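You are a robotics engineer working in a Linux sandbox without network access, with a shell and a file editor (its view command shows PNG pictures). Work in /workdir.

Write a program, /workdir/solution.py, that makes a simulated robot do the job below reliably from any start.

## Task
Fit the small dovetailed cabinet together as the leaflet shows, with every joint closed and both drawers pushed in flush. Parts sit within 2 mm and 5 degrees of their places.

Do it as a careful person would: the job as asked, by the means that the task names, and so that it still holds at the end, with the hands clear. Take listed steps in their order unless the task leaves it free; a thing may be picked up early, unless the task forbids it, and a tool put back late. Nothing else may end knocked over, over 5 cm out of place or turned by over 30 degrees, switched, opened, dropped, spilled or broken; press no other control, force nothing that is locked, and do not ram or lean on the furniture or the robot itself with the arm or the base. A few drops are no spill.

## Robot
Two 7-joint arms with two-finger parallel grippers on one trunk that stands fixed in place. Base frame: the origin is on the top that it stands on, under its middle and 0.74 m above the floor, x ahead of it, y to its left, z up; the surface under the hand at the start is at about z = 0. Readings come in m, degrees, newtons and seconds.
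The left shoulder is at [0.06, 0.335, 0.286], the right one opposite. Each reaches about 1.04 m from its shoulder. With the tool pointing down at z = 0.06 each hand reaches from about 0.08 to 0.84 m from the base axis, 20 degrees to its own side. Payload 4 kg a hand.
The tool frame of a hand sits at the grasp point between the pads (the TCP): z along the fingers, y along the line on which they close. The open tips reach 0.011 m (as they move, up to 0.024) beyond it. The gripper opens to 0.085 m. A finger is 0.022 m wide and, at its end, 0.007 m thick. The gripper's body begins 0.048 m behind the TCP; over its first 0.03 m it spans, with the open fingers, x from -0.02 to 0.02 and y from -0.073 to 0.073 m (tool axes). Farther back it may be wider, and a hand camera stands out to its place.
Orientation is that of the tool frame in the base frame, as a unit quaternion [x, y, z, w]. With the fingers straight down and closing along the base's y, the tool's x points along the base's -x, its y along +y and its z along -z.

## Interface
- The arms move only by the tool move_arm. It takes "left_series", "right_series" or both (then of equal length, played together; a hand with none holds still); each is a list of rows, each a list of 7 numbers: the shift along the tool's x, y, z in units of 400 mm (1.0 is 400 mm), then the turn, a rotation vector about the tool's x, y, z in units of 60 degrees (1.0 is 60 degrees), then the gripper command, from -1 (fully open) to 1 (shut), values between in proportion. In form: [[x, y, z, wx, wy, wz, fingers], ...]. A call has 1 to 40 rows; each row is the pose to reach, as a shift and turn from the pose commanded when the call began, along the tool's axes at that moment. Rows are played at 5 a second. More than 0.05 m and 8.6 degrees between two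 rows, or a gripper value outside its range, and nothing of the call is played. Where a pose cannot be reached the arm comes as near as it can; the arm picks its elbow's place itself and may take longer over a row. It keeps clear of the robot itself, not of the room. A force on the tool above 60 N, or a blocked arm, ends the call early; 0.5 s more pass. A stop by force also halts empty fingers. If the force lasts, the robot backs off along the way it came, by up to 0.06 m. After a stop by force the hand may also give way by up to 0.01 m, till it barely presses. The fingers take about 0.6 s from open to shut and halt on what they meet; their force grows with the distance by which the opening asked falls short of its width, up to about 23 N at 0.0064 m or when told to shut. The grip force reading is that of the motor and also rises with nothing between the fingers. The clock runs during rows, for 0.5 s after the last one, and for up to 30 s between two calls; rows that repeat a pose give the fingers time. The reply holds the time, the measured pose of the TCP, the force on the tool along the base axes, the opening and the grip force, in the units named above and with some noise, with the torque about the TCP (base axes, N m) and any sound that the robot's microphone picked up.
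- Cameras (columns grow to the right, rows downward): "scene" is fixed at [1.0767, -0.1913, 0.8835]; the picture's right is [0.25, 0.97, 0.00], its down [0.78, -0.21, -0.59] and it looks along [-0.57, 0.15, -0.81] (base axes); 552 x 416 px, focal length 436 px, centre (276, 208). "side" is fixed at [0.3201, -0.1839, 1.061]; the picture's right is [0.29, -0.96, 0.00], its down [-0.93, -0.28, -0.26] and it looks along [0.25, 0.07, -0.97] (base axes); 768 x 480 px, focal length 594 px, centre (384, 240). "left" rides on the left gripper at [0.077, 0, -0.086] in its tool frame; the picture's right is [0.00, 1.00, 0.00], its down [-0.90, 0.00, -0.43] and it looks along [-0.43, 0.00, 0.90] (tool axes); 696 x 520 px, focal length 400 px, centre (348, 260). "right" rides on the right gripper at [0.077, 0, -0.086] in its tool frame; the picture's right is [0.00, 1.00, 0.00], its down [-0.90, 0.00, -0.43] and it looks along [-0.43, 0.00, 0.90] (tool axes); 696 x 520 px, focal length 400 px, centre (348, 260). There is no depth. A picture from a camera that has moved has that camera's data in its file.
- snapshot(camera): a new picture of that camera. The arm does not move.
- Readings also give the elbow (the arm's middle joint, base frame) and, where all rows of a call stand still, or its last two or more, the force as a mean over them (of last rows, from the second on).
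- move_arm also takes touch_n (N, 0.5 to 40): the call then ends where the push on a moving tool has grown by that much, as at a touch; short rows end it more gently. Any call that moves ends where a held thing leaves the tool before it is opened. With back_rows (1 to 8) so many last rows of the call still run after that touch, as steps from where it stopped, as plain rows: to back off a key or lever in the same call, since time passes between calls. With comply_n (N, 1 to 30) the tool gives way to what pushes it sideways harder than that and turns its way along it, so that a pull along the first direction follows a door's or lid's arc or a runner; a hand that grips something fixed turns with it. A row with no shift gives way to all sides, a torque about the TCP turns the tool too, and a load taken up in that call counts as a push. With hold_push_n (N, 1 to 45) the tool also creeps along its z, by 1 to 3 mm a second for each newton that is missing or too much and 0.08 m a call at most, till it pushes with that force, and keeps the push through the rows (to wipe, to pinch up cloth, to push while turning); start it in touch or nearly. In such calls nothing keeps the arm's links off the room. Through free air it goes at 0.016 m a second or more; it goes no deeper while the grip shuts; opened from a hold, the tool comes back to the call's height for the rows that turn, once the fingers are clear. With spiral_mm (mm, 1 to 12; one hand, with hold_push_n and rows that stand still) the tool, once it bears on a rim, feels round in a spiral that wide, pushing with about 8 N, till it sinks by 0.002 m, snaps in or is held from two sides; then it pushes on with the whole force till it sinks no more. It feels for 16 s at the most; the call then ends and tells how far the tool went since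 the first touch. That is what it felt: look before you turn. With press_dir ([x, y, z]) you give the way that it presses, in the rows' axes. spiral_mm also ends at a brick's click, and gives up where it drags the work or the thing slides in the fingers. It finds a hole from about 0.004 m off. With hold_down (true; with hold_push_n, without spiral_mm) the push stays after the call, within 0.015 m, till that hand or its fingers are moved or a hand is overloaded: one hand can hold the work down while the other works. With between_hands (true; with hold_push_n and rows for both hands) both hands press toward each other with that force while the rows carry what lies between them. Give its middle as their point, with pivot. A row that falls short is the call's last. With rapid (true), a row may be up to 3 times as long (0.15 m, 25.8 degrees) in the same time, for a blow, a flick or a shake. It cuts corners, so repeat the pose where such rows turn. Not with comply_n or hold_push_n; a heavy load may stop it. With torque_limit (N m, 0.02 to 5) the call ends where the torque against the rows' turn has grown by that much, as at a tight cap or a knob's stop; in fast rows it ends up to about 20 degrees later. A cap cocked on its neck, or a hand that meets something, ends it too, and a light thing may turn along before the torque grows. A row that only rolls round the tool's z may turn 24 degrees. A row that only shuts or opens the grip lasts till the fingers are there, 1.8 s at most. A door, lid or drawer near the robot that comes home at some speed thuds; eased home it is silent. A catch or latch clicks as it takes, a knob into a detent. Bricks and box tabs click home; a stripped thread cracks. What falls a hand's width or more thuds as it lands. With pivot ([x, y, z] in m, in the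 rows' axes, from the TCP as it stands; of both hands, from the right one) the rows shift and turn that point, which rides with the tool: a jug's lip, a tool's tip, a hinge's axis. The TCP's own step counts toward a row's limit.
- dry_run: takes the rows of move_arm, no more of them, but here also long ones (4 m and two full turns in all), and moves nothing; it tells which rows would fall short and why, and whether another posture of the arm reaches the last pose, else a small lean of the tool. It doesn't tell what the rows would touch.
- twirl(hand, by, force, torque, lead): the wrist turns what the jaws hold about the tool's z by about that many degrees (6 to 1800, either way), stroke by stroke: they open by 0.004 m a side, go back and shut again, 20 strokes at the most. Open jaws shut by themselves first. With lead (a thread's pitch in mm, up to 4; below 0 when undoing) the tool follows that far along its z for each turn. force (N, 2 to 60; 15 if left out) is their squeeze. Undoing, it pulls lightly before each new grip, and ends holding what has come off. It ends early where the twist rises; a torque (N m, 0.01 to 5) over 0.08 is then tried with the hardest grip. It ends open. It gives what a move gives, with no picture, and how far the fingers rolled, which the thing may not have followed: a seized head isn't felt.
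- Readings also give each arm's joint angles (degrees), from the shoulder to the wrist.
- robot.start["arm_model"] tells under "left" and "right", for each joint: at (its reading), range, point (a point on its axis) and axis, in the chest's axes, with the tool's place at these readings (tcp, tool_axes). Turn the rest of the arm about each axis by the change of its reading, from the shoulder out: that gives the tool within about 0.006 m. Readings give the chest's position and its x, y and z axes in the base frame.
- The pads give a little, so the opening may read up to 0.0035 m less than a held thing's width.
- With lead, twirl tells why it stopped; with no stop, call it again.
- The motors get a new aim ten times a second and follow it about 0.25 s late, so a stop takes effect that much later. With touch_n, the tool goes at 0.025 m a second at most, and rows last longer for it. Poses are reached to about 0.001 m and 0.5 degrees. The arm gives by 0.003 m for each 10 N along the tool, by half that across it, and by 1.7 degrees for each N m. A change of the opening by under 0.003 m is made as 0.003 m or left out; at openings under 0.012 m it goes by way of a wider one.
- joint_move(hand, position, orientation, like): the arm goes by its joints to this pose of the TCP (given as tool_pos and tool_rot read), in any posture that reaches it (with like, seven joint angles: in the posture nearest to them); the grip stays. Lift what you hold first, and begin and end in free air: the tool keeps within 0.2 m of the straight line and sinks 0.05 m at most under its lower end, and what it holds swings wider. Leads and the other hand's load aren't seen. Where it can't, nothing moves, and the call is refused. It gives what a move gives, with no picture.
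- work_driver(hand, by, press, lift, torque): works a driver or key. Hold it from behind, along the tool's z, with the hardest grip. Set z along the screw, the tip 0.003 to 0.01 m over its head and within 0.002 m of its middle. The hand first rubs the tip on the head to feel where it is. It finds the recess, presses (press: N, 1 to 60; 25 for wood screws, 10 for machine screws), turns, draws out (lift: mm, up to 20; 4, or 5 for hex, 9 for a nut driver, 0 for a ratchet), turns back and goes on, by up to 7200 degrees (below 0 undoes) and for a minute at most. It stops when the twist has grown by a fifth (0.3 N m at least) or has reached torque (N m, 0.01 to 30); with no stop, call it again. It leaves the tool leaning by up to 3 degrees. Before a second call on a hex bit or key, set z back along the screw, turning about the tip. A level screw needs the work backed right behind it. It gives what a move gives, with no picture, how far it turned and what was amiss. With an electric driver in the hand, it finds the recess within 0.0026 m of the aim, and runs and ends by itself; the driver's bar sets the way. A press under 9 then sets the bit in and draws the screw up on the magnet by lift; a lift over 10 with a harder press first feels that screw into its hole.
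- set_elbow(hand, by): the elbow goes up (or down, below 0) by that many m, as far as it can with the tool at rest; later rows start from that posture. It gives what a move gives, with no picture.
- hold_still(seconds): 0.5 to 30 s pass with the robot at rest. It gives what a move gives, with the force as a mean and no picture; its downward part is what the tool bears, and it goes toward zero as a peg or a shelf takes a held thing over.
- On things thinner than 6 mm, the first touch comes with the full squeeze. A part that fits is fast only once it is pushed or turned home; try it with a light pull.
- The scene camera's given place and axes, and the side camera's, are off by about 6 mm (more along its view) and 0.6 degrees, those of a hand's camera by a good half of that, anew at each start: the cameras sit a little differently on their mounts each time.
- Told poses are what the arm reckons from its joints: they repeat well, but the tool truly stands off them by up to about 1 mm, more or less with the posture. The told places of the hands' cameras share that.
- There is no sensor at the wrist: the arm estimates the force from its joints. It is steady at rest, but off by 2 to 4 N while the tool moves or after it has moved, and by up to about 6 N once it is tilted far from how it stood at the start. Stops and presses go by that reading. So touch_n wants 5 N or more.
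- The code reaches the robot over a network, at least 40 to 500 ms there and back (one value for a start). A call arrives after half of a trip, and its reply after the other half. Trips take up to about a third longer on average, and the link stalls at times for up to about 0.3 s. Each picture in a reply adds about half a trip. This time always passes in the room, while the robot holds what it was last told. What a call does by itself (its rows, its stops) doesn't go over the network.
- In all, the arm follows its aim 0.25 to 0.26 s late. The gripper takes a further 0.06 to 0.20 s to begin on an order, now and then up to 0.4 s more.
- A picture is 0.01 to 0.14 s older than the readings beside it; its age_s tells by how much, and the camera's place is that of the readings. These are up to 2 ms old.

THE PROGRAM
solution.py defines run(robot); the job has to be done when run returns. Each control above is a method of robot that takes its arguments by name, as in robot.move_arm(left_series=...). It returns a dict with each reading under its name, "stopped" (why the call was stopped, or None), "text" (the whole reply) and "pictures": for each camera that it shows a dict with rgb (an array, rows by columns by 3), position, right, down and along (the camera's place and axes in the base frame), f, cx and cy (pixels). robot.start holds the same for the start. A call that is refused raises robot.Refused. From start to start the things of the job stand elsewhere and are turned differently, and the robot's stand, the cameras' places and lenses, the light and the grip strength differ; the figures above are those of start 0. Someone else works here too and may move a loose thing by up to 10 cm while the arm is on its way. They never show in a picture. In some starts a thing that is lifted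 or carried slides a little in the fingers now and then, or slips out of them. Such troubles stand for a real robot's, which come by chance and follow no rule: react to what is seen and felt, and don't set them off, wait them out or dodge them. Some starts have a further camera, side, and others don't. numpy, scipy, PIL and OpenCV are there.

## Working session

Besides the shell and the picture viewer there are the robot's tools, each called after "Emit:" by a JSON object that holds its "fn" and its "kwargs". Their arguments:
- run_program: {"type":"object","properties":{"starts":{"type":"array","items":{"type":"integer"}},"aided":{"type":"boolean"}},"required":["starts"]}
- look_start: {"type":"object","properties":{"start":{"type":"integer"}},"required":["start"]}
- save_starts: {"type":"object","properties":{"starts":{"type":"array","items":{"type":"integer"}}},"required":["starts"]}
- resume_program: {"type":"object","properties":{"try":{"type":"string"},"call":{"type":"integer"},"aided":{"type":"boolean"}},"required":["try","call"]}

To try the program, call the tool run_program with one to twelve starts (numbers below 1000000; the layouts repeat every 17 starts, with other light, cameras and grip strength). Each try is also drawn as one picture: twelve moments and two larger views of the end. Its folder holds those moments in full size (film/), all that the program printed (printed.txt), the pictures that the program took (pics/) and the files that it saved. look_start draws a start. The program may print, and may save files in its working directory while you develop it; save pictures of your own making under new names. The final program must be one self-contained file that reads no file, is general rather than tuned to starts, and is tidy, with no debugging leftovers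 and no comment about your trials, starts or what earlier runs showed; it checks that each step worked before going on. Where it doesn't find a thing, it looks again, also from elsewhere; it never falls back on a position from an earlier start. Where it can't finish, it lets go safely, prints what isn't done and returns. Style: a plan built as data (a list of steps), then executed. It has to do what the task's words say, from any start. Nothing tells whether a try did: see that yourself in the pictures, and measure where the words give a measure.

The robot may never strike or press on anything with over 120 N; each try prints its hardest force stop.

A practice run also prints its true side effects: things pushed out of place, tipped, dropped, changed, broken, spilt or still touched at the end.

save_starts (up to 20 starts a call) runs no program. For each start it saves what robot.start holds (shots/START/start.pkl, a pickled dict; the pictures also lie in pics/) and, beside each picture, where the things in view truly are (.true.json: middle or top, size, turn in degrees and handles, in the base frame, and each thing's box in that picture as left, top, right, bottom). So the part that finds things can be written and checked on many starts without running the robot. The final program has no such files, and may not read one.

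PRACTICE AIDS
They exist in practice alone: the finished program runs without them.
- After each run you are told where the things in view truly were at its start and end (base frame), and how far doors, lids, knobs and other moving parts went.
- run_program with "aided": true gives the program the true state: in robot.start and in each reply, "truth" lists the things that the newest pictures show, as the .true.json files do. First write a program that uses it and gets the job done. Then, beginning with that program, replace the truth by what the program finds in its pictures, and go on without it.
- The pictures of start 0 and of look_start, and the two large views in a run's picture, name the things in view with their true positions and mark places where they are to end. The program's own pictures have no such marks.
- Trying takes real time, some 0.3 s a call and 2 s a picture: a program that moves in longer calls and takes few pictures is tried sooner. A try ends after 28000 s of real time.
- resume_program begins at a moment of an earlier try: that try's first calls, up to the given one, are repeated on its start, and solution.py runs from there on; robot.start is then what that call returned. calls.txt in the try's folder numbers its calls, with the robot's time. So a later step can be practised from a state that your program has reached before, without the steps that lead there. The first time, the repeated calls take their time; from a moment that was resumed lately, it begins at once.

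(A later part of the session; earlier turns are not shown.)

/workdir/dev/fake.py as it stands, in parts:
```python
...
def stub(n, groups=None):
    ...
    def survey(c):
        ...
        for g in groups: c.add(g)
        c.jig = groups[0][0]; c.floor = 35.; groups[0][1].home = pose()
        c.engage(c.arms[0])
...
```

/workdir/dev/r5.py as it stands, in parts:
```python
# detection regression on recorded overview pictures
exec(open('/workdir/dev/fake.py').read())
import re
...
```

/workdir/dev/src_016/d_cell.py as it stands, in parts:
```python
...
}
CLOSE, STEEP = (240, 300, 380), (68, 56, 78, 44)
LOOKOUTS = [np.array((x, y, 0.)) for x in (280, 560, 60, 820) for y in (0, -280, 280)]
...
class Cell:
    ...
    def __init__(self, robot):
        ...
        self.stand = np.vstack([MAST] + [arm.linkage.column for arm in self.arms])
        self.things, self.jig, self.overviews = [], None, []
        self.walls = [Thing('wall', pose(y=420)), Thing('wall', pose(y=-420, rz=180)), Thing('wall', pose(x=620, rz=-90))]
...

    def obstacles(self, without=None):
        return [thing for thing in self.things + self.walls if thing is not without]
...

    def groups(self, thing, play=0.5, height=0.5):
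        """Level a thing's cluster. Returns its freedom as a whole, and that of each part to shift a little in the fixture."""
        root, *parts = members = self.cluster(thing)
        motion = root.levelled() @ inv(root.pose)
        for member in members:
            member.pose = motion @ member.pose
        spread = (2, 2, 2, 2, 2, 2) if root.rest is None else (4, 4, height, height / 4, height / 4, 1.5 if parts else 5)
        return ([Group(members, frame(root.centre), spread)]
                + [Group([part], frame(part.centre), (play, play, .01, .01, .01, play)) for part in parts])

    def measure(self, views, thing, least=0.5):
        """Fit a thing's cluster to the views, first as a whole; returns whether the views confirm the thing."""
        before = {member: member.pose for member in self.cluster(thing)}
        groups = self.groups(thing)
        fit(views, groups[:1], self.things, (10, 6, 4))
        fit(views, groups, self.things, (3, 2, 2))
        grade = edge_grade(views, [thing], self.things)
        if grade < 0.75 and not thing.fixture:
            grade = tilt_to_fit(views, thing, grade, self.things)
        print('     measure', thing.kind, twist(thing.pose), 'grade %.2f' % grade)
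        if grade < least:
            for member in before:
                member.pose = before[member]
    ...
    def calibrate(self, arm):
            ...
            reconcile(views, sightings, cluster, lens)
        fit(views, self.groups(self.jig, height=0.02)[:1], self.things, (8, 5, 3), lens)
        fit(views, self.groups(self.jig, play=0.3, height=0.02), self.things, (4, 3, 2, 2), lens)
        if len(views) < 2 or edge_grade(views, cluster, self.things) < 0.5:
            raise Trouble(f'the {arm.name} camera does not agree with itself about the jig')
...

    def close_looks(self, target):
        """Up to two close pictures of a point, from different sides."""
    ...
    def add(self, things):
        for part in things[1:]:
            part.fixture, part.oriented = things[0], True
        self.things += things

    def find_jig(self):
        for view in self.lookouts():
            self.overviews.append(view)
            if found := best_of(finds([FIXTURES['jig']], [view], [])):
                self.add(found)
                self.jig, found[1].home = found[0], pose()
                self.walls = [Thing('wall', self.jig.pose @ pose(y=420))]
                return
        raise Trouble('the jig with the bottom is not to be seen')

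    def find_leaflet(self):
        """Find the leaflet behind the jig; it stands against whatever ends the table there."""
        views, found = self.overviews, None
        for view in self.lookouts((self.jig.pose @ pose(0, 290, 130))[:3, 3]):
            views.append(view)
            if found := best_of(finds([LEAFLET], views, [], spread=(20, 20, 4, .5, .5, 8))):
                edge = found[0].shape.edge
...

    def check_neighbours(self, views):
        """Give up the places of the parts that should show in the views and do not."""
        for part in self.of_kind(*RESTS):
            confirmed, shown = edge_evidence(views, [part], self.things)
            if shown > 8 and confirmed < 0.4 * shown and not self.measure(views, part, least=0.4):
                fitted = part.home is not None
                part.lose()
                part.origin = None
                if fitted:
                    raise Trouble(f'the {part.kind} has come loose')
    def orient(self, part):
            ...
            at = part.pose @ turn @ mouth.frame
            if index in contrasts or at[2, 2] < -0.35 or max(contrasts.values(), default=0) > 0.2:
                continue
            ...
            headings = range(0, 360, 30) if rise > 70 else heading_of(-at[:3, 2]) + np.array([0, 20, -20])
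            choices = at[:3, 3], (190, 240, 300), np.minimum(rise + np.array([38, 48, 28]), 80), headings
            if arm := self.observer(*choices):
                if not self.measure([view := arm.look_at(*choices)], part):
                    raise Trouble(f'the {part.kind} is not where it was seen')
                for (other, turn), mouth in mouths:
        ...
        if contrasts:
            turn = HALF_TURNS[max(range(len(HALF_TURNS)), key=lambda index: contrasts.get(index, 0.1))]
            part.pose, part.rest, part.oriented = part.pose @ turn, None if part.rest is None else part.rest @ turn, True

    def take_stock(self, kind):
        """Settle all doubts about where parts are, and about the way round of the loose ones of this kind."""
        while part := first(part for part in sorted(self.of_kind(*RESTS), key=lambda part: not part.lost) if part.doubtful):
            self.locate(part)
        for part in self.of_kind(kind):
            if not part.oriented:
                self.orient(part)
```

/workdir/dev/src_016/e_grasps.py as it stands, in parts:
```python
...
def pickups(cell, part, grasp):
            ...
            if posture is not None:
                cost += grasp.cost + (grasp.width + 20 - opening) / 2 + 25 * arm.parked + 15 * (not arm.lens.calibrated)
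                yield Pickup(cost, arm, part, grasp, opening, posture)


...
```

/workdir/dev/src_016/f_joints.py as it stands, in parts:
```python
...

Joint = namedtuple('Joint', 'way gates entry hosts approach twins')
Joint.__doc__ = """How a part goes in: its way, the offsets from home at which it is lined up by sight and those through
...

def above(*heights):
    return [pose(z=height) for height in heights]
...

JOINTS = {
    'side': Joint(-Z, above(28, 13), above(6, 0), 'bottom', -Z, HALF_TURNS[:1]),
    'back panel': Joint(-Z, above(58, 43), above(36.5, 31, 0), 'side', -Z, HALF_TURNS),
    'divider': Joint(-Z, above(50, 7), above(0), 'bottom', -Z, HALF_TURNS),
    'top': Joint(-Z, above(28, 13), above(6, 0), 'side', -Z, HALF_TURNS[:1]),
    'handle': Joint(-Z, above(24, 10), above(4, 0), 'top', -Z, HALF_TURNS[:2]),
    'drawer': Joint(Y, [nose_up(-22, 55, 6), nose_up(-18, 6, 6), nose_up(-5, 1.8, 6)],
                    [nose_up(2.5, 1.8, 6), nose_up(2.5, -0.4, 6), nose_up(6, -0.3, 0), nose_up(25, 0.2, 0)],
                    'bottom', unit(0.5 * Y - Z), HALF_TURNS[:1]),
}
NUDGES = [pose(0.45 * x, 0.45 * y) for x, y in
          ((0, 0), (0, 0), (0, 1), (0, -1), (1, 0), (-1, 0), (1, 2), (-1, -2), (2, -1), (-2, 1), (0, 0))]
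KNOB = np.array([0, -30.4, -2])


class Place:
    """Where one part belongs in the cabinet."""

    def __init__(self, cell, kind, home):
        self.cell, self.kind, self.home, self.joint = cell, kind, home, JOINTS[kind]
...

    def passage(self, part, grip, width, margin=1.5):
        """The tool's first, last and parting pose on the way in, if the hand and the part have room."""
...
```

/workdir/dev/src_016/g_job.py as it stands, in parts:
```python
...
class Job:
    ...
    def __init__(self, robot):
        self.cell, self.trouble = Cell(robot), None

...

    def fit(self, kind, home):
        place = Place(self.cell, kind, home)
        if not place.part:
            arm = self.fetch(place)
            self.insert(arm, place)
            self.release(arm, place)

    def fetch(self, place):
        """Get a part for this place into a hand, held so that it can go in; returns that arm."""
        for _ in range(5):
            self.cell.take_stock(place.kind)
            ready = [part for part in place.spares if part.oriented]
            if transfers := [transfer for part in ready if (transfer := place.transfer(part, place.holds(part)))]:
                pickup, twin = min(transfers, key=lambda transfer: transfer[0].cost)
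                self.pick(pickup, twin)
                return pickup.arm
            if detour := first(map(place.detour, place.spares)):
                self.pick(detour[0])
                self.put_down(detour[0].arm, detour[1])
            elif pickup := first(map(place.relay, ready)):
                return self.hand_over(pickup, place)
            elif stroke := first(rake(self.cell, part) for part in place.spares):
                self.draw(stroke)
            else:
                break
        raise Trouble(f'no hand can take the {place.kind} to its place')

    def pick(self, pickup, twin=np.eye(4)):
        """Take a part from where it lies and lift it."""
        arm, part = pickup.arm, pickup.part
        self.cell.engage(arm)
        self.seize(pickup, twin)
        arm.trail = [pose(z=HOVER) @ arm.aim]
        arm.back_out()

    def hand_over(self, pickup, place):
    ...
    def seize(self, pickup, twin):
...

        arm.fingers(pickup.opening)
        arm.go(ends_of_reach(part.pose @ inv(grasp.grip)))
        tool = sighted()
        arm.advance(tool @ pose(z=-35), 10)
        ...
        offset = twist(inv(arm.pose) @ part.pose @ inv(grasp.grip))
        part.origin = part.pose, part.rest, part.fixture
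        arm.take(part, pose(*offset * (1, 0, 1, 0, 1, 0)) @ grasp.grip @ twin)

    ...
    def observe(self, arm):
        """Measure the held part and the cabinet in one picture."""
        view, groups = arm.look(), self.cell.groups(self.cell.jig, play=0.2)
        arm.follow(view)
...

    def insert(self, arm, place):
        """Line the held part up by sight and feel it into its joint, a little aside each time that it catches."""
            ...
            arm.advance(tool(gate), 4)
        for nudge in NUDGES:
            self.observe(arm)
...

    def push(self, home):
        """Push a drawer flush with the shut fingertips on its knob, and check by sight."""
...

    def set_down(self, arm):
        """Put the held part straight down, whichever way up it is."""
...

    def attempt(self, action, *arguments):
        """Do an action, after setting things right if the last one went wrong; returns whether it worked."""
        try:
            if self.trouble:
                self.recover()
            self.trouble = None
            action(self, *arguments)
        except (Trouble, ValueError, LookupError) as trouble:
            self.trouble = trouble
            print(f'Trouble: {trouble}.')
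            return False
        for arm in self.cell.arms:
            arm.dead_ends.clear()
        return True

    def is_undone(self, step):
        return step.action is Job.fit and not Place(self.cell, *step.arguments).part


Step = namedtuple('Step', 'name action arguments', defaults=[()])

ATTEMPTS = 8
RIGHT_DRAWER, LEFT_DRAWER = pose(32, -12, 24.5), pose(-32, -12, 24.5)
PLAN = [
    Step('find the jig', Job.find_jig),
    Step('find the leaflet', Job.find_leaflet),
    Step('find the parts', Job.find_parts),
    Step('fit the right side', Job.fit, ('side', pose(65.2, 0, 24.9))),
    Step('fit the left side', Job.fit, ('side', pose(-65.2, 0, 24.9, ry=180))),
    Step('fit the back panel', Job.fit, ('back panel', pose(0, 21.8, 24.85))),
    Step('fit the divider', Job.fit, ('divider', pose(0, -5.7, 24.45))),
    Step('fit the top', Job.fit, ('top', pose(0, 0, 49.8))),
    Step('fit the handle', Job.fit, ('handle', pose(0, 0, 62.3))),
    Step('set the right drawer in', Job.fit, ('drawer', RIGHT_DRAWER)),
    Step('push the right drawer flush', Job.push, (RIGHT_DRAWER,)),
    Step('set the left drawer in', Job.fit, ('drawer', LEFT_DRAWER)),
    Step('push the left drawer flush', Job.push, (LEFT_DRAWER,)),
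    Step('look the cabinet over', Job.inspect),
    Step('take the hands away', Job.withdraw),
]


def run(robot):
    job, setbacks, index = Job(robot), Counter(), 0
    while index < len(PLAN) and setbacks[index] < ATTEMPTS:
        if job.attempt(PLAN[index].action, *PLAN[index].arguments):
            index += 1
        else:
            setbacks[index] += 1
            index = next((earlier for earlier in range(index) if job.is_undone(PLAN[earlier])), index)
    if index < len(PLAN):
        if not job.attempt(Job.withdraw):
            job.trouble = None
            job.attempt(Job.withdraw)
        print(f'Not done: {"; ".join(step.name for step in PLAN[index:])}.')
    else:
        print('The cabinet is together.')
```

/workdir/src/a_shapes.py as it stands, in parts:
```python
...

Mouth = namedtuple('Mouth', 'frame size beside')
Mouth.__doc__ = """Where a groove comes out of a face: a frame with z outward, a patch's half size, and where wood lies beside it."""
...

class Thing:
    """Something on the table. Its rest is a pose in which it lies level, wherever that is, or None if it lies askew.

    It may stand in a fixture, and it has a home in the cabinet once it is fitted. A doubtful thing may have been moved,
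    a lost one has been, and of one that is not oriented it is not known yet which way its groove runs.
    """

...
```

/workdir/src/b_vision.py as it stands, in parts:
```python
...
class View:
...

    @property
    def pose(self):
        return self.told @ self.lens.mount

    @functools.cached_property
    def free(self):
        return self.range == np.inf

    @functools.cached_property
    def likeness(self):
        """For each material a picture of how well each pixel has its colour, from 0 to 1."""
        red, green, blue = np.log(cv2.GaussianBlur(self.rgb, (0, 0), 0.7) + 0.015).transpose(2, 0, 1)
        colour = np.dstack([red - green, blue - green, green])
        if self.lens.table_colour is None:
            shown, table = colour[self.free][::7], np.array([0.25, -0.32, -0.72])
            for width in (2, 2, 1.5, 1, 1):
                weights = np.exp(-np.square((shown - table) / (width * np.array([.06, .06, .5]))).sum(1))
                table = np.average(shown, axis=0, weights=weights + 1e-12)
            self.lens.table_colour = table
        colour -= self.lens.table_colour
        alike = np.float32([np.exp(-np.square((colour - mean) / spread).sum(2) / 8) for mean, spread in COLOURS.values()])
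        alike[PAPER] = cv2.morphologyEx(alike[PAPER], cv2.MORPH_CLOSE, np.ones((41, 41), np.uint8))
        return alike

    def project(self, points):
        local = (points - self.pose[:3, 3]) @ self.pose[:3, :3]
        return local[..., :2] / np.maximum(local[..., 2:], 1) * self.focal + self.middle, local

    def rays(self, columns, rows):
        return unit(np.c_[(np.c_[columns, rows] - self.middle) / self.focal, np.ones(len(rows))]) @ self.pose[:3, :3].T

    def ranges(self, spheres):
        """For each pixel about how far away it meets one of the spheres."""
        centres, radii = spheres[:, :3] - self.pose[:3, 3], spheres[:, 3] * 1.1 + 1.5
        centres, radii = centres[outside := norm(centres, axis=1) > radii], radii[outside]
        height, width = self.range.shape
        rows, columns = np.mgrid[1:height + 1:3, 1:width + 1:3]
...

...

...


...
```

View /workdir/pics/v.png

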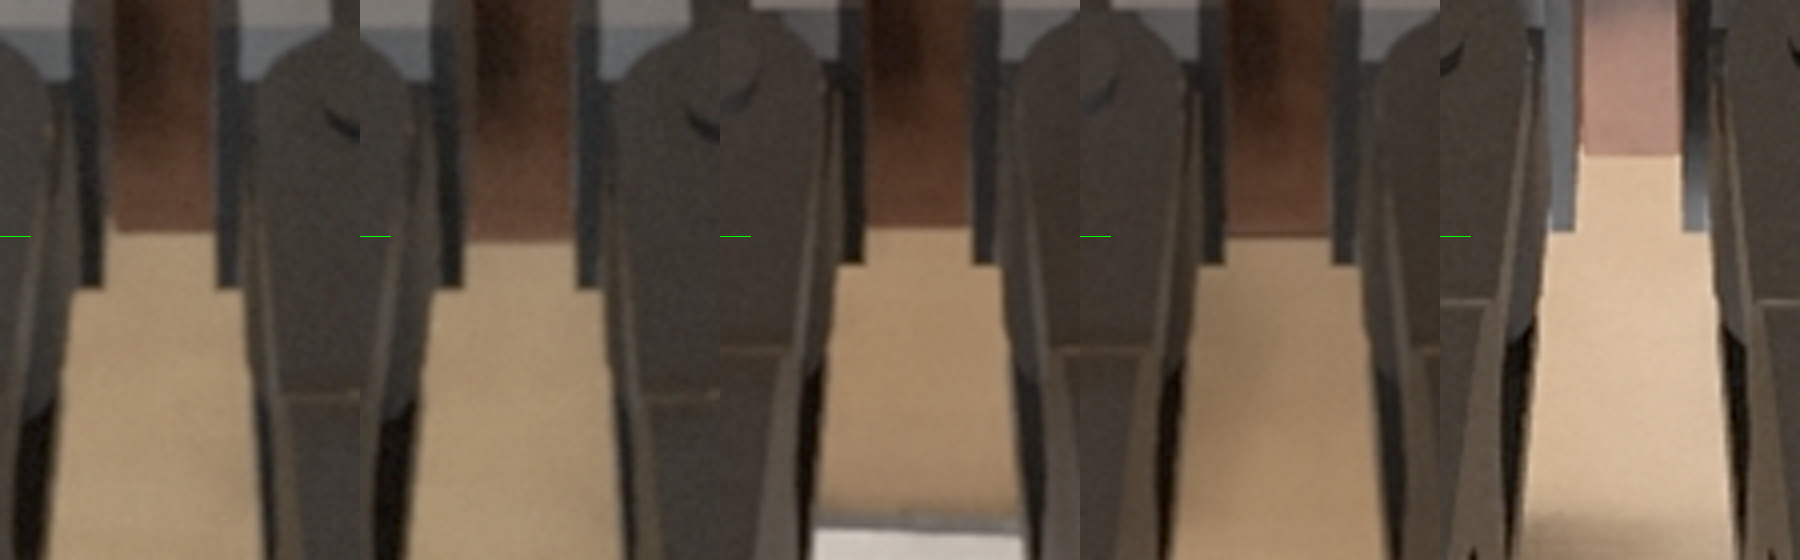

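```bash
cd /workdir; python3 - <<'E'
exec(open('dev/ed.py').read())
# ---- arms
f='c_arms.py'
sub(f,"""MAST = np.array([(0, 0, 25, 62), (0, 0, 60, 55), (50, 0, 85, 30), (-50, 0, 85, 35), (-100, 0, 85, 35), (-130, 0, 850, 130)]
                + [(*point, 26) for point""","""MAST = np.array([(0, 0, 25, 66), (0, 0, 60, 59), (50, 0, 85, 34), (-50, 0, 85, 39), (-100, 0, 85, 39), (-130, 0, 850, 130)]
                + [(*point, 30) for point""")
sub(f,"[..., 2:, :],\n                                  np.linspace(elbow","[..., 3:, :],\n                                  np.linspace(elbow")
sub(f,"height, 50) for height in range(20, 240, 36)","height, 60) for height in range(20, 310, 36)")
sub(f,"self.trail, self.dead_ends = [], []","self.trail, self.dead_ends, self.tried = [], [], []")
sub(f,"                self.dead_ends.clear()\n","                self.forget()\n")
sub(f,"""    def look(self):
""",'''    def forget(self):
        """Forget the postures and the grips that have not worked."""
        self.dead_ends, self.tried = [], []

    def look(self):
''')
sub(f,"""        self.aim = goal
        if stop:
""","""        self.aim = goal
        if stop := stop or (gap(goal, self.pose)[0] > 7 and 'it falls short'):
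""")
sub(f,"        self.dead_ends.pop()\n","        del self.dead_ends[-1:]\n")
sub('e_grasps.py',"""15 * (not arm.lens.calibrated)
""","""15 * (not arm.lens.calibrated)
                cost += 40 * sum(np.less(gap(grasp.grip, grip), (20, 25)).all() for grip in arm.tried)
""")
sub('g_job.py',"""        arm.fingers(pickup.opening)
        arm.go(ends_of_reach(part.pose @ inv(grasp.grip)))
""","""        arm.tried.append(grasp.grip)
        arm.fingers(pickup.opening)
        arm.go(ends_of_reach(part.pose @ inv(grasp.grip)))
""")
sub('g_job.py',"            arm.dead_ends.clear()\n","            arm.forget()\n")
# ---- mouths
f='a_shapes.py'
cut(f,"Mouth = namedtuple","class Thing",'''Mouth = namedtuple('Mouth', 'frame size beside contrast')
Mouth.__doc__ = """Where a groove comes out of a face: a frame with z outward, the half size of a patch there,
where wood lies beside it, and by how much the two differ at least."""

MOUTHS = {
    'top': [Mouth(pose(y=-30, z=-3.2, rx=90), (2.5, 0.4), ((-10, 0), (10, 0)), 0.2)],
    'side': [Mouth(pose(ry=turn) @ pose(s * 3, 21.6, 19.9), (0.9, 1), ((-s * 5.5, 0), (0, -6)), 0.4) for s, turn in ((-1, 0), (1, 180))],
}


''')
f='b_vision.py'
sub(f,'''"""How much a groove's mouth at this pose differs in colour from the wood beside it, or None if that does not show."""''',
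      '''"""How clearly there is a groove's mouth at this pose, where 1 or more is sure; None if that place does not show."""''')
sub(f,".max(1).min()\n",".max(1).min() / mouth.contrast\n")
E
sed -n '/    def orient/,/def take_stock/p' src/d_cell.py | head -5
```

```text
    def orient(self, part):
        """Of the half turns in which a grooved part looks alike, take the one whose groove comes out where it should."""
        contrasts, mouths = {}, list(itertools.product(enumerate(HALF_TURNS), MOUTHS[part.kind]))
        for (index, turn), mouth in mouths:
            at = part.pose @ turn @ mouth.frame
```

```bash
cd /workdir; python3 - <<'E'
exec(open('/workdir/dev/off.py').read())
R=Run('016_start67'); last=None
for i,d in enumerate(R.d):
    P={t[0]:t[1] for t in d['after']}
    if 'top' not in P: continue
    r=twist(inv(P['jig'])@P['bottom'])[[0,1,5]]; s=twist(inv(P['jig'])@P['top'])[[0,1,5]]
    if last is None or abs(r-last).max()>.5: print(i,d['n'],r,s,[t[0] for t in d['before'] if t[2]]); last=r
E
grep -n 'STOP\|Trouble\|=====' runs/016_start67/log.txt | cut -c1-170 | tail -42
```

```text
8 32 [0.01 0.11 0.03] [218.34 -24.14  89.39] []
20 74 [ 0.26 -0.59 -0.16] [218.06 -23.68  89.39] ['side']
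29 102 [ 0.11 -1.21  0.14] [218.15 -22.58  89.66] ['back panel']
41 150 [-0.05 -1.77 -0.79] [248.48  28.39  90.29] []
75 258 [ 0.15 -2.26 -1.34] [ 0.44 -3.3  -1.25] ['handle']
79 269 [ 0.19 -2.15 -1.96] [ 0.46 -3.57 -1.36] ['handle']
107 367 [ 0.02 -2.78 -2.28] [-0.17 -3.45 -2.31] ['handle']
2:===== find_jig 
9:===== find_leaflet 
25:===== find_parts 
42:===== fit ('side',)
80:===== fit ('side',)
119:===== fit ('back panel',)
158:===== fit ('divider',)
189:===== fit ('top',)
206:Trouble: the top is not where it was seen.
207:===== fit ('top',)
291:===== fit ('handle',)
448:Trouble: the handle does not go in.
449:===== fit ('handle',)
535:Trouble: the handle does not sit right.
536:===== fit ('handle',)
594:===== fit ('drawer',)
601:Trouble: the fingers have no room at the drawer.
602:===== fit ('drawer',)
662:===== push 
682:===== fit ('drawer',)
730:===== push 
750:===== inspect 
757:===== withdraw 
```

```bash
cd /workdir; python3 - <<'E'
exec(open('dev/ed.py').read())
f='a_shapes.py'
sub(f,'''    It may stand in a fixture, and it has a home in the cabinet once it is fitted. A doubtful thing may have been moved,
    a lost one has been, and of one that is not oriented it is not known yet which way its groove runs.
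''','''    It may stand in a fixture. A fitted part has a home in the cabinet, and the jig as its fixture unless it is crooked.
    A doubtful thing may have been moved, a lost one has been, and of one that is not oriented it is not known yet
    which way its groove runs.
''')
f='d_cell.py'
cut(f,"    def groups(self","    def measure(",'''    def groups(self, thing, play=0.5, height=0.5):
        """Level a thing's cluster. Returns its freedom as a whole and that of all its parts together, then that of each part."""
        root, *parts = members = self.cluster(thing)
        motion = root.levelled() @ inv(root.pose)
        for member in members:
            member.pose = motion @ member.pose
        spread = (2, 2, 2, 2, 2, 2) if root.rest is None else (4, 4, height, height / 4, height / 4, 1.5 if parts else 5)
        wholes = [Group(members, frame(root.centre), spread)]
        if root is self.jig:
            wholes.append(Group(parts, self.bottom.pose, (0.5, 1, .01, .01, .01, 0.5)))
            parts = parts[1:]
            for part in parts:
                home, limits = self.bottom.pose @ part.home, np.array([1, 40 if part.kind == 'drawer' else 1.5, .3, .3, .3, 1.5])
                part.pose = home @ pose(*twist(inv(home) @ part.pose).clip(-limits, limits))
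        return wholes, [Group([part], frame(part.centre), (play, play, .01, .01, .01, play)) for part in parts]

    def adjust(self, views, thing, play=0.5, height=0.5, lens=None):
        """Fit a thing's cluster to the views, first roughly as a whole."""
        fit(views, self.groups(thing, play, height)[0], self.things, (10, 6, 4), lens)
        fit(views, sum(self.groups(thing, play, height), []), self.things, (3, 2, 2), lens)

''')
sub(f,'''"""Fit a thing's cluster to the views, first as a whole; returns whether the views confirm the thing."""''','''"""Fit a thing's cluster to the views if they confirm the thing; returns whether they do."""''')
sub(f,'''        groups = self.groups(thing)
        fit(views, groups[:1], self.things, (10, 6, 4))
        fit(views, groups, self.things, (3, 2, 2))
''','''        self.adjust(views, thing)
''')
sub(f,'''        fit(views, self.groups(self.jig, height=0.02)[:1], self.things, (8, 5, 3), lens)
        fit(views, self.groups(self.jig, play=0.3, height=0.02), self.things, (4, 3, 2, 2), lens)
''','''        for _ in range(2):
            self.adjust(views, self.jig, play=0.3, height=0.02, lens=lens)
''')
sub(f,"self.things, self.jig, self.overviews = [], None, []","self.things, self.jig, self.bottom, self.overviews = [], None, None, []")
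sub(f,"part.fixture, part.oriented = things[0], True","part.fixture = things[0]")
cut(f,"    def find_jig(self):","    def find_leaflet",'''    def find_jig(self):
        """Find the jig, and tell its back from its front by the pale stop there."""
        for view in self.lookouts():
            self.overviews.append(view)
            if found := best_of(finds([FIXTURES['jig']], [view], [])):
                paleness = [view.share_of(MAPLE, carry(found[0].pose @ turn, BACK_STOP), found[1:]) for turn in HALF_TURNS[:2]]
                if 0 < 1.25 * min(paleness) < max(paleness):
                    for thing in found:
                        thing.pose = thing.pose @ HALF_TURNS[np.argmax(paleness)]
                    self.add(found)
                    self.jig, self.bottom = found
                    self.bottom.home, self.walls = pose(), [Thing('wall', self.jig.pose @ pose(y=420))]
                    return
        raise Trouble('the jig with the bottom is not to be seen')

''')
sub(f,"CLOSE, STEEP = ","BACK_STOP = np.array([(x, 38, 15) for x in range(-36, 37, 4)])\nCLOSE, STEEP = ")
sub('b_vision.py',"    def edges_in_sight(self",'''    def share_of(self, material, points, things):
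        """How well the points have a material's colour, or 0 if hardly any of them show."""
        seen = self.sees(points, things)
        return self.pick(self.likeness[material], self.project(points[seen])[0]).mean() if seen.mean() > 0.4 else 0

    def edges_in_sight(self''')
cut(f,"    def check_neighbours","    def orient",'''    def check_neighbours(self, views):
        """Give up the places of the loose parts that should show in the views and do not."""
        for part in self.of_kind(*RESTS):
            confirmed, shown = edge_evidence(views, [part], self.things)
            if part.home is None and shown > 8 and confirmed < 0.4 * shown and not self.measure(views, part, least=0.4):
                part.lose()
                part.origin = None

''')
sub(f,"max(contrasts.values(), default=0) > 0.2","max(contrasts.values(), default=0) > 1")
sub(f,"contrasts.get(index, 0.1)","contrasts.get(index, 0.5)")
sub(f,'''            choices = at[:3, 3], (190, 240, 300), np.minimum(rise + np.array([38, 48, 28]), 80), headings
            if arm := self.observer(*choices):
                if not self.measure([view := arm.look_at(*choices)], part):
''','''            if view := self.glance(at[:3, 3], (190, 240, 300), np.minimum(rise + np.array([38, 48, 28]), (80, 70, 60)), headings):
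                if not self.measure([view], part):
''')
sub(f,"    def close_looks(self",'''    def glance(self, *choices):
        """A picture of a point by the arm that can best take it, or None."""
        with contextlib.suppress(Trouble):
            return (arm := self.observer(*choices)) and arm.look_at(*choices)

    def close_looks(self''')
sub(f,'def take_stock(self, kind):\n        """Settle all doubts about where parts are, and about the way round of the loose ones of this kind."""','def take_stock(self, *kinds):\n        """Settle all doubts about where parts are, and about the way round of the loose ones of these kinds."""')
sub(f,"for part in self.of_kind(kind):\n            if not part.oriented","for part in self.of_kind(*kinds):\n            if not part.oriented")

f='f_joints.py'
cut(f,"Joint = namedtuple","def above",'''Joint = namedtuple('Joint', 'way gates entry hosts covers approach twins')
Joint.__doc__ = """How a part goes in: its way, the offsets from home at which it is lined up by sight and those through
which it then goes by touch, the parts that take it and those that must not be in yet, how the fingers best point,
and the turns that leave it the same."""


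''')
cut(f,"JOINTS = {","class Place",'''JOINTS = {
    'side': Joint(-Z, above(28, 13), above(6, 0), 'bottom', ('handle', 'top', 'back panel'), -Z, HALF_TURNS[:1]),
    'back panel': Joint(-Z, above(58, 43), above(36.5, 31, 0), 'side', ('handle', 'top'), -Z, HALF_TURNS),
    'divider': Joint(-Z, above(50, 7), above(0), 'bottom', ('handle', 'top'), -Z, HALF_TURNS),
    'top': Joint(-Z, above(28, 13), above(6, 0), 'side', ('handle',), -Z, HALF_TURNS[:1]),
    'handle': Joint(-Z, above(24, 10), above(4, 0), 'top', (), -Z, HALF_TURNS[:2]),
    'drawer': Joint(Y, [nose_up(-22, 55, 6), nose_up(-18, 6, 6), nose_up(-5, 1.8, 6)],
                    [nose_up(2.5, 1.8, 6), nose_up(2.5, -0.4, 6), nose_up(6, -0.3, 0), nose_up(25, 0.2, 0)],
                    'bottom', (), unit(0.5 * Y - Z), HALF_TURNS[:1]),
}
# Steps aside for a part that catches: in the plane of the pads, where its place is least sure, and across it.
NUDGES = 0.45 * np.array([(0, 0), (0, 0), (1, 0), (-1, 0), (0, 1), (0, -1), (2, 1), (-2, -1), (2, -1), (-2, 1),
                          (3.5, 0), (-3.5, 0), (0, 2), (0, -2), (5, 0), (-5, 0)])
KNOCKS = np.array([pose(0, y, z, *angle * axis) for y, z, angle, axis in
                   itertools.product(range(-12, 4, 3), range(0, 10, 3), range(-30, 31, 2), (X, Y, Z))])
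KNOB = np.array([0, -30.4, -2])


''')
cut(f,"    @property\n    def spares","    def passage",'''    @property
    def filled(self):
        return bool(self.part and self.part.fixture)

    @property
    def proud(self):
        """How far its part stands out to the front."""
        return -(inv(self.seat()) @ self.part.pose)[1, 3]

    @property
    def spares(self):
        return [thing for thing in self.cell.of_kind(self.kind) if thing.home is None]

    def seat(self, offset=np.eye(4)):
        """The part's pose at an offset from its home, going by the parts that take it as they now stand."""
        bottom, drawn, found = self.cell.bottom, [], []
        for host in [part for part in self.cell.cluster(bottom) if part.kind == self.joint.hosts] or [bottom]:
            points = np.array([(host.home[0, 3], self.home[1, 3] + step, 0) for step in both(3)])
            drawn += list(points[:, :2] @ (1, 1j))
            found += list(carry(inv(bottom.pose) @ host.pose @ inv(host.home), points)[:, :2] @ (1, 1j))
        turn = np.angle(np.vdot(drawn - np.mean(drawn), found - np.mean(found)))
        shift = np.mean(found) - np.mean(drawn) * np.exp(1j * turn)
        return (bottom.pose @ pose(shift.real, shift.imag, rz=np.degrees(turn))
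                @ frame(self.home[:3, 3]) @ offset @ frame((0, 0, 0), self.home[:3, :3]))

    def lag(self, part, offset=np.eye(4)):
        """How far the part's last corner is short of an offset from home, along its way."""
        corners = np.array(list(itertools.product(*zip(part.shape.low, part.shape.high))))
        short = (carry(self.seat(offset), corners) - carry(part.pose, corners)) @ self.cell.jig.pose[:3, :3] @ self.joint.way
        return short.max()

    def takes(self, part, views):
        """Measure a part that should be here. It counts as fitted if it sits right, and else as crooked or as lost."""
        cell, turn = self.cell, frame((0, 0, 0), self.home[:3, :3])
        part.fixture, part.home, part.rest, part.origin = None, self.home, None, None
        whole, *others = cell.groups(cell.jig)[0]
        groups = [whole._replace(things=whole.things + [part]), *others, Group([part], part.pose, (1, 2, 1, 1, 1, 1))]
        fit(views, groups, cell.things, (8, 6, 4, 3, 2, 2))
        home = self.seat() @ inv(turn)
        error, grade = twist(inv(home) @ part.pose @ inv(turn)), edge_grade(views, [part], cell.things)
        print('SEATED', part.kind, error, round(grade, 2))
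        if grade < 0.5:
            part.lose()
        elif (abs(error[:3]) * (1 - self.joint.way.clip(0, 1))).max() < 1.6 and abs(error[3:]).max() < 3.5:
            part.pose, part.fixture = home @ pose(*error * (1, 1, 0, 0, 0, 1)) @ turn, cell.jig
            cell.adjust(views, part, play=0.3)
        return self.filled

    def review(self, views):
        """If the views leave a doubt that the fitted part is still as it was, look for it knocked about a little."""
        part, things = self.part, self.cell.things
        was, (confirmed, shown) = part.pose, edge_evidence(views, [part], things)
        if shown > 5 and (grade := confirmed / shown) < 0.7:
            foot = frame((*part.centre[:2], carry(was, part.shape.corners)[:, 2].min()), self.cell.bottom.pose[:3, :3])
            if hunt(views, part, foot @ KNOCKS @ inv(foot) @ was, (1.5, 1.5, 1.5, 3, 3, 3), things) < grade + 0.15:
                part.pose = was
            if part.pose is not was or grade < 0.35:
                self.takes(part, views)

''')
E
```

```text
(no output)
```

```bash
cd /workdir; grep -h 'SEATED drawer' runs/016*/log.txt | awk '{print $NF}' | sort -n | head -8 | tr '\n' ' '; grep -h INSPECT runs/016*/log.txt | sed 's/array//g' | cut -c1-330
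python3 - <<'E'
exec(open('dev/ed.py').read())
f='d_cell.py'
sub(f,'''        fit(views, self.groups(thing, play, height)[0], self.things, (10, 6, 4), lens)
        fit(views, sum(self.groups(thing, play, height), []), self.things, (3, 2, 2), lens)
''','''        wholes, parts = self.groups(thing, play, height)
        fit(views, wholes, self.things, (9, 6, 4), lens)
        fit(views, wholes + parts, self.things, (3, 2, 2, 2), lens)
''')
sub(f,'''        for _ in range(2):
            self.adjust(views, self.jig, play=0.3, height=0.02, lens=lens)
''','''        self.adjust(views, self.jig, play=0.3, height=0.02, lens=lens)
''')
f='g_job.py'
sub(f,"self.cell, self.trouble = Cell(robot), None","self.cell = Cell(robot)")
cut(f,"    def fit(self, kind, home):","    def fetch(",'''    def fit(self, kind, home):
        place = Place(self.cell, kind, home)
        if not place.filled:
            self.cell.take_stock(kind)
            if place.part:
                arm = self.straighten(place)
            else:
                self.uncover(place)
                self.insert(arm := self.fetch(place), place)
            self.release(arm, place)

    def straighten(self, place):
        """Take hold of a part that has been knocked crooked, and set it right where it stands; returns that arm."""
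        part, part.home = place.part, None
        if not (transfer := place.transfer(part, [hold for hold in place.holds(part) if hold[1] is HALF_TURNS[0]])):
            raise Trouble(f'no hand can set the {part.kind} straight')
        arm, last = transfer[0].arm, place.joint.entry[-1]
        self.cell.engage(arm)
        self.seize(*transfer)
        arm.trail = [pose(z=HOVER) @ arm.aim]
        arm.line(place.seat(pose(z=0.5) @ last) @ inv(arm.grip), 1.2, touch_n=9)
        self.press(arm, place, last)
        return arm

    def uncover(self, place):
        """Take the parts off again that are in the way of one that has come out, and lay them on the table."""
        cell = self.cell
        for part in [part for kind in place.joint.covers for part in cell.of_kind(kind) if part.home is not None]:
            for pickup in distinct(pickup for grasp in grasps(part) for pickup in pickups(cell, part, grasp)):
                if landing := first(landings(cell, pickup.arm, part, pickup.grasp, pickup.posture, resting(part.kind))):
                    self.pick(pickup)
                    self.put_down(pickup.arm, landing[1])
                    break

''')
sub(f,"part.origin = part.pose, part.rest, part.fixture\n","part.origin = (part.pose, part.rest, part.fixture) if part.home is None else None\n")
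sub('c_arms.py',"part.rest = part.fixture = None\n","part.rest = part.fixture = part.home = None\n")
cut(f,"        view, groups = arm.look()","    def insert(",'''        arm.follow(view := arm.look())
        self.cell.adjust([view], self.cell.jig, play=0.2)

''')
cut(f,"        for nudge in NUDGES:","    def push(",'''        across = self.cell.bottom.pose[:3, :2].T @ arm.aim[:3, 1]
        for steps in NUDGES:
            nudge = pose(*steps @ (across[::-1] * (1, -1), across))
            self.observe(arm)
            way()
            arm.line(tool(nudge @ joint.gates[-1]), 4)
            if goes_in(nudge):
                return self.press(arm, place, nudge)
            arm.back_out(len(joint.gates))
        part.oriented = part.kind not in MOUTHS
        raise Trouble(f'the {part.kind} does not go in')

    @staticmethod
    def press(arm, place, offset):
        """Close a joint that goes downward by a firm push."""
        if place.joint.way[2]:
            arm.line(place.seat(offset @ pose(z=-3)) @ inv(arm.grip), 1, **({} if arm.anchor is None else {}))
            arm.line(place.seat(offset) @ inv(arm.grip), 2)

    @staticmethod
    def release(arm, place):
        part = arm.held
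        arm.let_go()
        if not place.takes(part, [arm.look()]):
            part.lose()
            raise Trouble(f'the {part.kind} does not sit right')

    def square(self):
        """If the cabinet has crept in the jig, pinch one of its ends where that end belongs."""
        cell, choices = self.cell, []
        if cell.creep < CREEP:
            return
        proper = cell.jig.pose @ pose(carry(inv(cell.jig.pose), cell.bottom.centre[None])[0, 0], 0, 14)
        for arm, end, lean, turn in itertools.product(cell.arms, both(58), (0, 20, -20, 40, -40), (0, 180)):
            tool = proper @ pose(end, 0, 36, ry=lean) @ pose(rx=180) @ pose(z=-fingertip(60), rz=turn)
            way = [tool @ pose(z=-HOVER), tool]
            if clearance(placed(np.linspace(*way, 5), hand_spheres(FULL_OPENING)), cell.obstacles(), cell.stand).min() > 2:
                choices.append((arm.stance(way)[1] + 60 * arm.parked + abs(lean), arm, way))
        arm, way = cheapest(choices, 'no hand can get at the cabinet')
        cell.engage(arm)
        arm.fingers(FULL_OPENING)
        arm.go(way)
        arm.advance(way[1], 4)
        for opening in (72, 68, 64, 0, FULL_OPENING):
            arm.fingers(opening)
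        arm.back_out()
        motion = proper @ inv(cell.bottom.pose)
        for part in cell.cluster(cell.jig)[1:]:
            part.pose = motion @ part.pose
        cell.adjust([arm.look()], cell.jig)

''')
sub(f,", **({} if arm.anchor is None else {}))",")")
cut(f,"    def push(self","    def set_down(",'''    def push(self, kind, home):
        """Push a drawer flush with the shut fingertips on its knob, and check by sight."""
        cell, place = self.cell, Place(self.cell, kind, home)
        drawer, choices, slack = place.part, [], 0
        if place.proud < FLUSH:
            return

        def tool(finger, short):
            return place.seat(pose(y=-short)) @ finger

        for arm, lean, turn in itertools.product(cell.arms, (10, 25, 40), (0, 180)):
            finger = pose(*KNOB, rx=lean) @ pose(rx=180) @ pose(rz=90 + turn)
            finger = finger @ pose(x=-11 * np.sign(finger[1, 0]), z=-fingertip(0))
            way = [tool(finger, place.proud + 6) @ pose(z=-HOVER), tool(finger, place.proud + 6), tool(finger, 0)]
            if (clearance(placed(np.array(way), hand_spheres(0)), cell.obstacles(drawer), cell.stand).min() > 3
                    and clearance(placed(way[0], hand_spheres(FULL_OPENING)), cell.obstacles(), cell.stand) > 3):
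                choices.append((arm.stance(way)[1] + 60 * arm.parked + 0.5 * lean + 60 * (finger[1, 0] > 0), arm, way, finger))
        arm, way, finger = cheapest(choices, 'no hand can get at the knob')
        cell.engage(arm)
        arm.go(way)
        for _ in range(5):
            arm.fingers(0)
            arm.advance(tool(finger, place.proud + 6), 5)
            arm.trail.append(arm.aim)
            arm.line(tool(finger, (2.5 if place.proud > 6 else 0.1) - slack), 1.5, touch_n=9)
            reached = -(inv(place.seat()) @ arm.pose @ inv(finger))[1, 3]
            drawer.pose = drawer.pose @ pose(y=max(0, place.proud - reached - slack))
            arm.trail = [tool(finger, reached + 6) @ pose(z=-HOVER), tool(finger, reached + 6)]
            arm.back_out()
            arm.fingers(FULL_OPENING)
            if not place.takes(drawer, [arm.look()]):
                raise Trouble('the drawer does not sit right')
            print('PUSHED', reached, place.proud)
            if place.proud < 0.6 * FLUSH:
                return
            slack = np.clip(place.proud - reached, -2, 2)
        raise Trouble('the drawer does not go flush')

    def inspect(self):
        """Look at the cabinet from the front, and see how it stands and whether every part still sits in its place."""
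        cell, ahead = self.cell, heading_of(self.cell.jig.pose[:3, 1]) + np.array([0, 20, -20, 40, -40, 60, -60])
        if view := cell.glance((cell.jig.pose @ pose(0, -10, 40))[:3, 3], CLOSE, (45, 55, 35, 65), ahead):
            if not cell.measure([view], cell.jig):
                raise Trouble('the jig is not where it was seen')
            print('INSPECT', [(t.kind, np.round(edge_evidence([view], [t], cell.things), 1)) for t in cell.cluster(cell.jig)], cell.creep)
            for part in cell.cluster(cell.jig)[2:]:
                Place(cell, part.kind, part.home).review([view])

    def recover(self):
        """Get the hands out of tight places and empty, and make sure again where everything is."""
        cell = self.cell
        for part in cell.of_kind(*RESTS):
            part.doubtful |= not part.fixture
        for arm in cell.arms:
            with contextlib.suppress(Trouble):
                arm.back_out()
        for arm in cell.arms:
            if part := arm.held:
                if landing := first(landings(cell, arm, part, Grasp(0, arm.grip, arm.width), arm.posture, resting(part.kind))):
                    self.put_down(arm, landing[1])
                else:
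                    self.set_down(arm)
        if any(arm.lens.calibrated for arm in cell.arms):
            cell.take_stock()
            self.inspect()

''')
cut(f,"    def attempt(self","Step = namedtuple",'''    def attempt(self, action, *arguments):
        """Do an action; returns whether it worked."""
        try:
            action(self, *arguments)
        except (Trouble, ValueError, LookupError) as trouble:
            print(f'Trouble: {trouble}.')
            return False
        return True

    def is_undone(self, step):
        """Whether what an earlier step achieved has been lost since."""
        if step.action in (Job.fit, Job.push):
            place = Place(self.cell, *step.arguments)
            return not place.filled or (step.action is Job.push and place.proud > FLUSH)
        return step.action is Job.square and self.cell.creep > CREEP


def cheapest(choices, complaint):
    """Of some tuples that begin with a cost, the rest of the best one."""
    if (best := min(choices, key=lambda choice: choice[0], default=[np.inf]))[0] == np.inf:
        raise Trouble(complaint)
    return best[1:]


''')
cut(f,"ATTEMPTS = 8","",'''ATTEMPTS = 8
RIGHT_DRAWER, LEFT_DRAWER = ('drawer', pose(32, -12, 24.5)), ('drawer', pose(-32, -12, 24.5))
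PLAN = [
    Step('find the jig', Job.find_jig),
    Step('find the leaflet', Job.find_leaflet),
    Step('find the parts', Job.find_parts),
    Step('fit the right side', Job.fit, ('side', pose(65.2, 0, 24.9))),
    Step('fit the left side', Job.fit, ('side', pose(-65.2, 0, 24.9, ry=180))),
    Step('fit the back panel', Job.fit, ('back panel', pose(0, 21.8, 24.85))),
    Step('fit the divider', Job.fit, ('divider', pose(0, -5.7, 24.45))),
    Step('look the open carcass over', Job.inspect),
    Step('fit the top', Job.fit, ('top', pose(0, 0, 49.8))),
    Step('fit the handle', Job.fit, ('handle', pose(0, 0, 62.3))),
    Step('look the carcass over', Job.inspect),
    Step('square the cabinet in the jig', Job.square),
    Step('set the right drawer in', Job.fit, RIGHT_DRAWER),
    Step('push the right drawer flush', Job.push, RIGHT_DRAWER),
    Step('set the left drawer in', Job.fit, LEFT_DRAWER),
    Step('push the left drawer flush', Job.push, LEFT_DRAWER),
    Step('look the cabinet over', Job.inspect),
    Step('take the hands away', Job.withdraw),
]


def run(robot):
    job, setbacks, index = Job(robot), Counter(), 0
    while index < len(PLAN) and setbacks[index] < ATTEMPTS:
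        if worked := job.attempt(PLAN[index].action, *PLAN[index].arguments):
            for arm in job.cell.arms:
                arm.forget()
        elif not any(job.attempt(Job.recover) for _ in range(3)):
            break
        following = next((earlier for earlier in range(index + worked) if job.is_undone(PLAN[earlier])), index + worked)
        setbacks[index] += following <= index
        index = following
    if index < len(PLAN):
        any(job.attempt(Job.withdraw) for _ in range(3))
        print(f'Not done: {"; ".join(step.name for step in PLAN[index:])}.')
    else:
        print('The cabinet is together.')
''')
sub('f_joints.py',"KNOB = np.array([0, -30.4, -2])\n","KNOB = np.array([0, -30.4, -2])\nFLUSH, CREEP = 1.2, 1.5\n")
sub('d_cell.py',"    def obstacles(self",'''    @property
    def creep(self):
        """How far the worse end of the bottom has moved to the front or the back of the jig."""
        return abs(carry(inv(self.jig.pose) @ self.bottom.pose, np.outer(both(70), X))[:, 1]).max()

    def obstacles(self''')
sub('dev/fake.py',"c.jig = groups[0][0];","c.jig, c.bottom = groups[0];")
E
```

```text
0.52 0.53 0.54 0.55 0.56 0.57 0.57 0.59 INSPECT [('jig', ([ 7.6, 11.1])), ('bottom', ([4.8, 8.3])), ('side', ([11.4, 13.6])), ('side', ([11.5, 12.9])), ('divider', ([2.8, 4.2])), ('back panel', ([0. , 0.5])), ('top', ([19.4, 23.6])), ('drawer', ([ 6. , 10.4])), ('drawer', ([ 5.1, 11.6])), ('handle', ([ 9. , 10.5]))]
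INSPECT [('jig', ([ 7.2, 11.1])), ('bottom', ([5.6, 7.7])), ('side', ([12. , 13.3])), ('side', ([10.3, 12.2])), ('divider', ([4. , 5.6])), ('back panel', ([0. , 0.5])), ('top', ([18.1, 24.1])), ('drawer', ([ 7.6, 11.4])), ('drawer', ([ 7.5, 10.9])), ('handle', ([ 8.6, 10.5]))]
INSPECT [('jig', ([ 8.6, 11.4])), ('bottom', ([ 8.7, 10.8])), ('side', ([11.6, 13.2])), ('side', ([11.9, 12.7])), ('divider', ([3.1, 4.3])), ('back panel', ([0.1, 0.6])), ('top', ([19.6, 23.7])), ('drawer', ([ 7.8, 11.7])), ('drawer', ([ 7. , 10.3])), ('handle', ([ 9. , 10.5]))]
INSPECT [('jig', ([ 9. , 11.3])), ('bottom', ([6.2, 8.2])), ('side', ([12. , 12.7])), ('side', ([11.6, 12.7])), ('divider', ([3.1, 4.3])), ('back panel', ([0.1, 0.6])), ('top', ([18.7, 23.6])), ('drawer', ([ 7.1, 10.5])), ('drawer', ([ 7.7, 11.7])), ('handle', ([ 8.7, 10.4]))]
INSPECT [('jig', ([ 8.3, 11.1])), ('bottom', ([ 7., 10.])), ('side', ([12.1, 13.2])), ('side', ([11.6, 13.1])), ('divider', ([3.8, 4.5])), ('back panel', ([0.1, 0.6])), ('drawer', ([ 7.3, 11. ])), ('drawer', ([ 8.7, 11.5])), ('handle', ([ 9.1, 10.5])), ('top', ([18.6, 23.7]))]
INSPECT [('jig', ([ 7.7, 11.1])), ('bottom', ([ 8.8, 11.3])), ('side', ([ 5.8, 11.1])), ('side', ([12.3, 13.9])), ('divider', ([3.3, 4.2])), ('back panel', ([0. , 0.6])), ('drawer', ([ 7.1, 10.6])), ('top', ([20.9, 23.8])), ('handle', ([ 8.8, 10.3])), ('drawer', ([ 7.9, 11.5]))]
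INSPECT [('jig', ([ 8.4, 10.8])), ('bottom', ([6.7, 8.1])), ('side', ([11.7, 13.2])), ('side', ([11.9, 13.4])), ('divider', ([3.7, 4.7])), ('back panel', ([0. , 0.5])), ('drawer', ([ 8. , 11.6])), ('drawer', ([ 8.9, 11.6])), ('top', ([19.1, 23.9])), ('handle', ([ 8.8, 10.3]))]
INSPECT [('jig', ([ 8.4, 10.6])), ('bottom', ([6.8, 9.2])), ('back panel', ([0. , 0.5])), ('top', ([18.9, 23.7])), ('drawer', ([ 7.1, 11.2])), ('drawer', ([6.4, 9.4])), ('handle', ([ 8.9, 10.3])), ('side', ([12.6, 13.8])), ('side', ([10.9, 12.1])), ('divider', ([4. , 5.3]))]
```

```bash
cd /workdir; python3 - <<'E'
exec(open('/workdir/dev/off.py').read())
ims=[]
for run,i in (('016_start43',-1),('016_start43',-2),('016_start45',-2)):
    v,th=Run(run).view(i); sc=3
    im=cv2.resize((v.rgb[:,:,::-1]**.8*255).astype(np.uint8),None,fx=sc,fy=sc,interpolation=cv2.INTER_CUBIC); ds=[t for t in th if t.kind=='drawer']
    for t in ds:
        idx=v.edges_in_sight(t,th); _,px,n,w=v.outline(t,idx); off,st,_=v.nearest_edges(px,n,2); ok=((st-3)/6).clip(0,1)*np.exp(-(off/1.2)**2)
        for u,o in zip(px,ok): cv2.circle(im,tuple(np.round((u+.5)*sc-.5).astype(int).tolist()),1,(0,int(255*o),int(255*(1-o))),-1)
        print(run,i,edge_evidence([v],[t],th))
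    ims.append(crop(v,im,(ds[0].centre+ds[1].centre)/2 if i==-1 else min(ds,key=lambda t:norm(t.centre-v.hand[:3,3])).centre,(660,560),sc))
cv2.imwrite('pics/v.png',grid(ims,3))
E
```

```text
Traceback (most recent call last):
  File "<stdin>", line 4, in <module>
  File "<string>", line 33, in view
  File "<string>", line 30, in file
ValueError: -1 is not in list
```

View /workdir/pics/v.png

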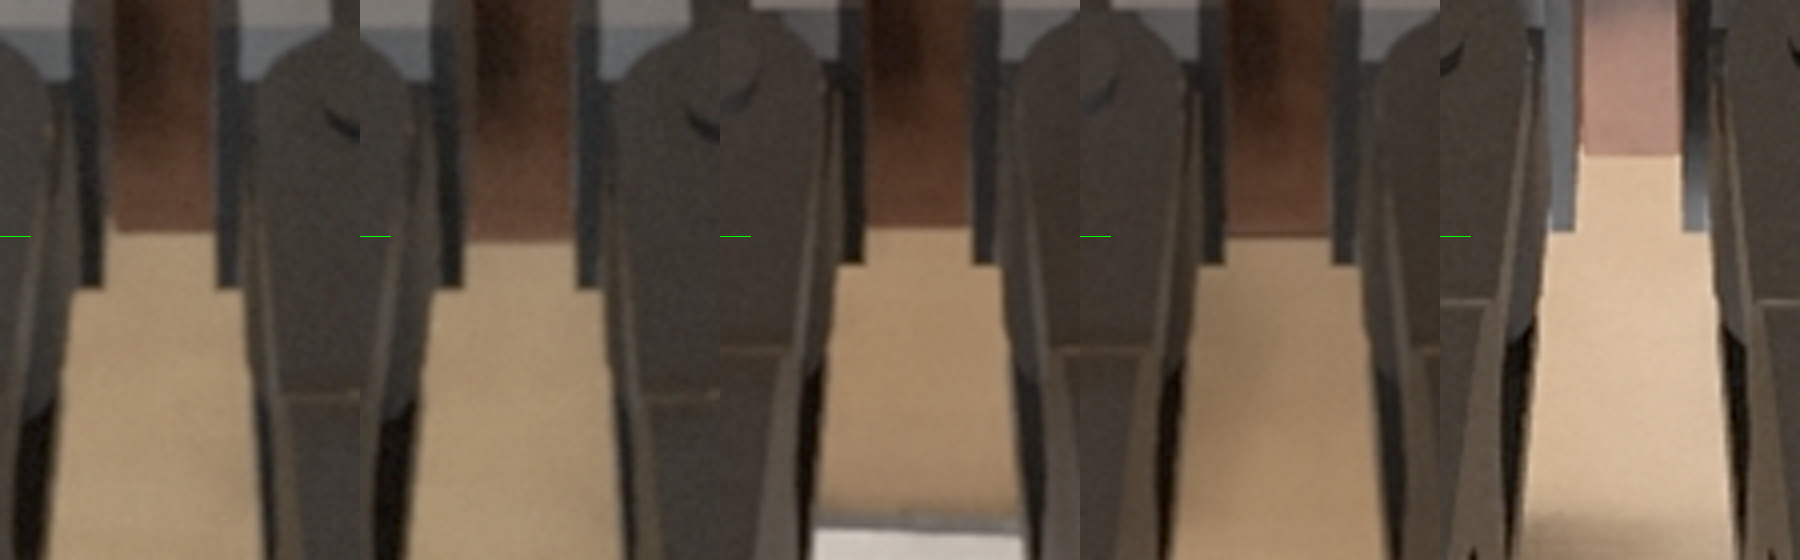

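```bash
cd /workdir; sed -i 's/    def view(s,i,when=.after.):/&\n        i%=len(s.d)/' dev/off.py; python3 - <<'E'
exec(open('/workdir/dev/off.py').read())
ims=[]
for run,i in (('016_start43',-1),('016_start43',-2),('016_start45',-2)):
    v,th=Run(run).view(i); sc=3
    im=cv2.resize((v.rgb[:,:,::-1]**.8*255).astype(np.uint8),None,fx=sc,fy=sc,interpolation=cv2.INTER_CUBIC); ds=[t for t in th if t.kind=='drawer']
    for t in ds:
        idx=v.edges_in_sight(t,th); _,px,n,w=v.outline(t,idx); off,st,_=v.nearest_edges(px,n,2); ok=((st-3)/6).clip(0,1)*np.exp(-(off/1.2)**2)
        for u,o in zip(px,ok): cv2.circle(im,tuple(np.round((u+.5)*sc-.5).astype(int).tolist()),2,(0,int(255*o),int(255*(1-o))),-1)
        print(run,i,edge_evidence([v],[t],th))
    ims.append(crop(v,im,(ds[0].centre+ds[1].centre)/2 if i==-1 else min(ds,key=lambda t:norm(t.centre-v.hand[:3,3])).centre,(660,560),sc))
cv2.imwrite('pics/v.png',grid(ims,3))
E
```

```text
016_start43 -1 (np.float64(6.016989761601172), np.float64(10.435748996213652))
016_start43 -1 (np.float64(5.124569889632876), np.float64(11.557508161304952))
016_start43 -2 (np.float64(4.314046379399994), np.float64(8.793002940497729))
016_start43 -2 (np.float64(4.897459521794259), np.float64(9.686079921556193))
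016_start45 -2 (np.float64(6.202787084221902), np.float64(10.151715188009812))
016_start45 -2 (np.float64(6.23231674966235), np.float64(9.885480856408442))
```

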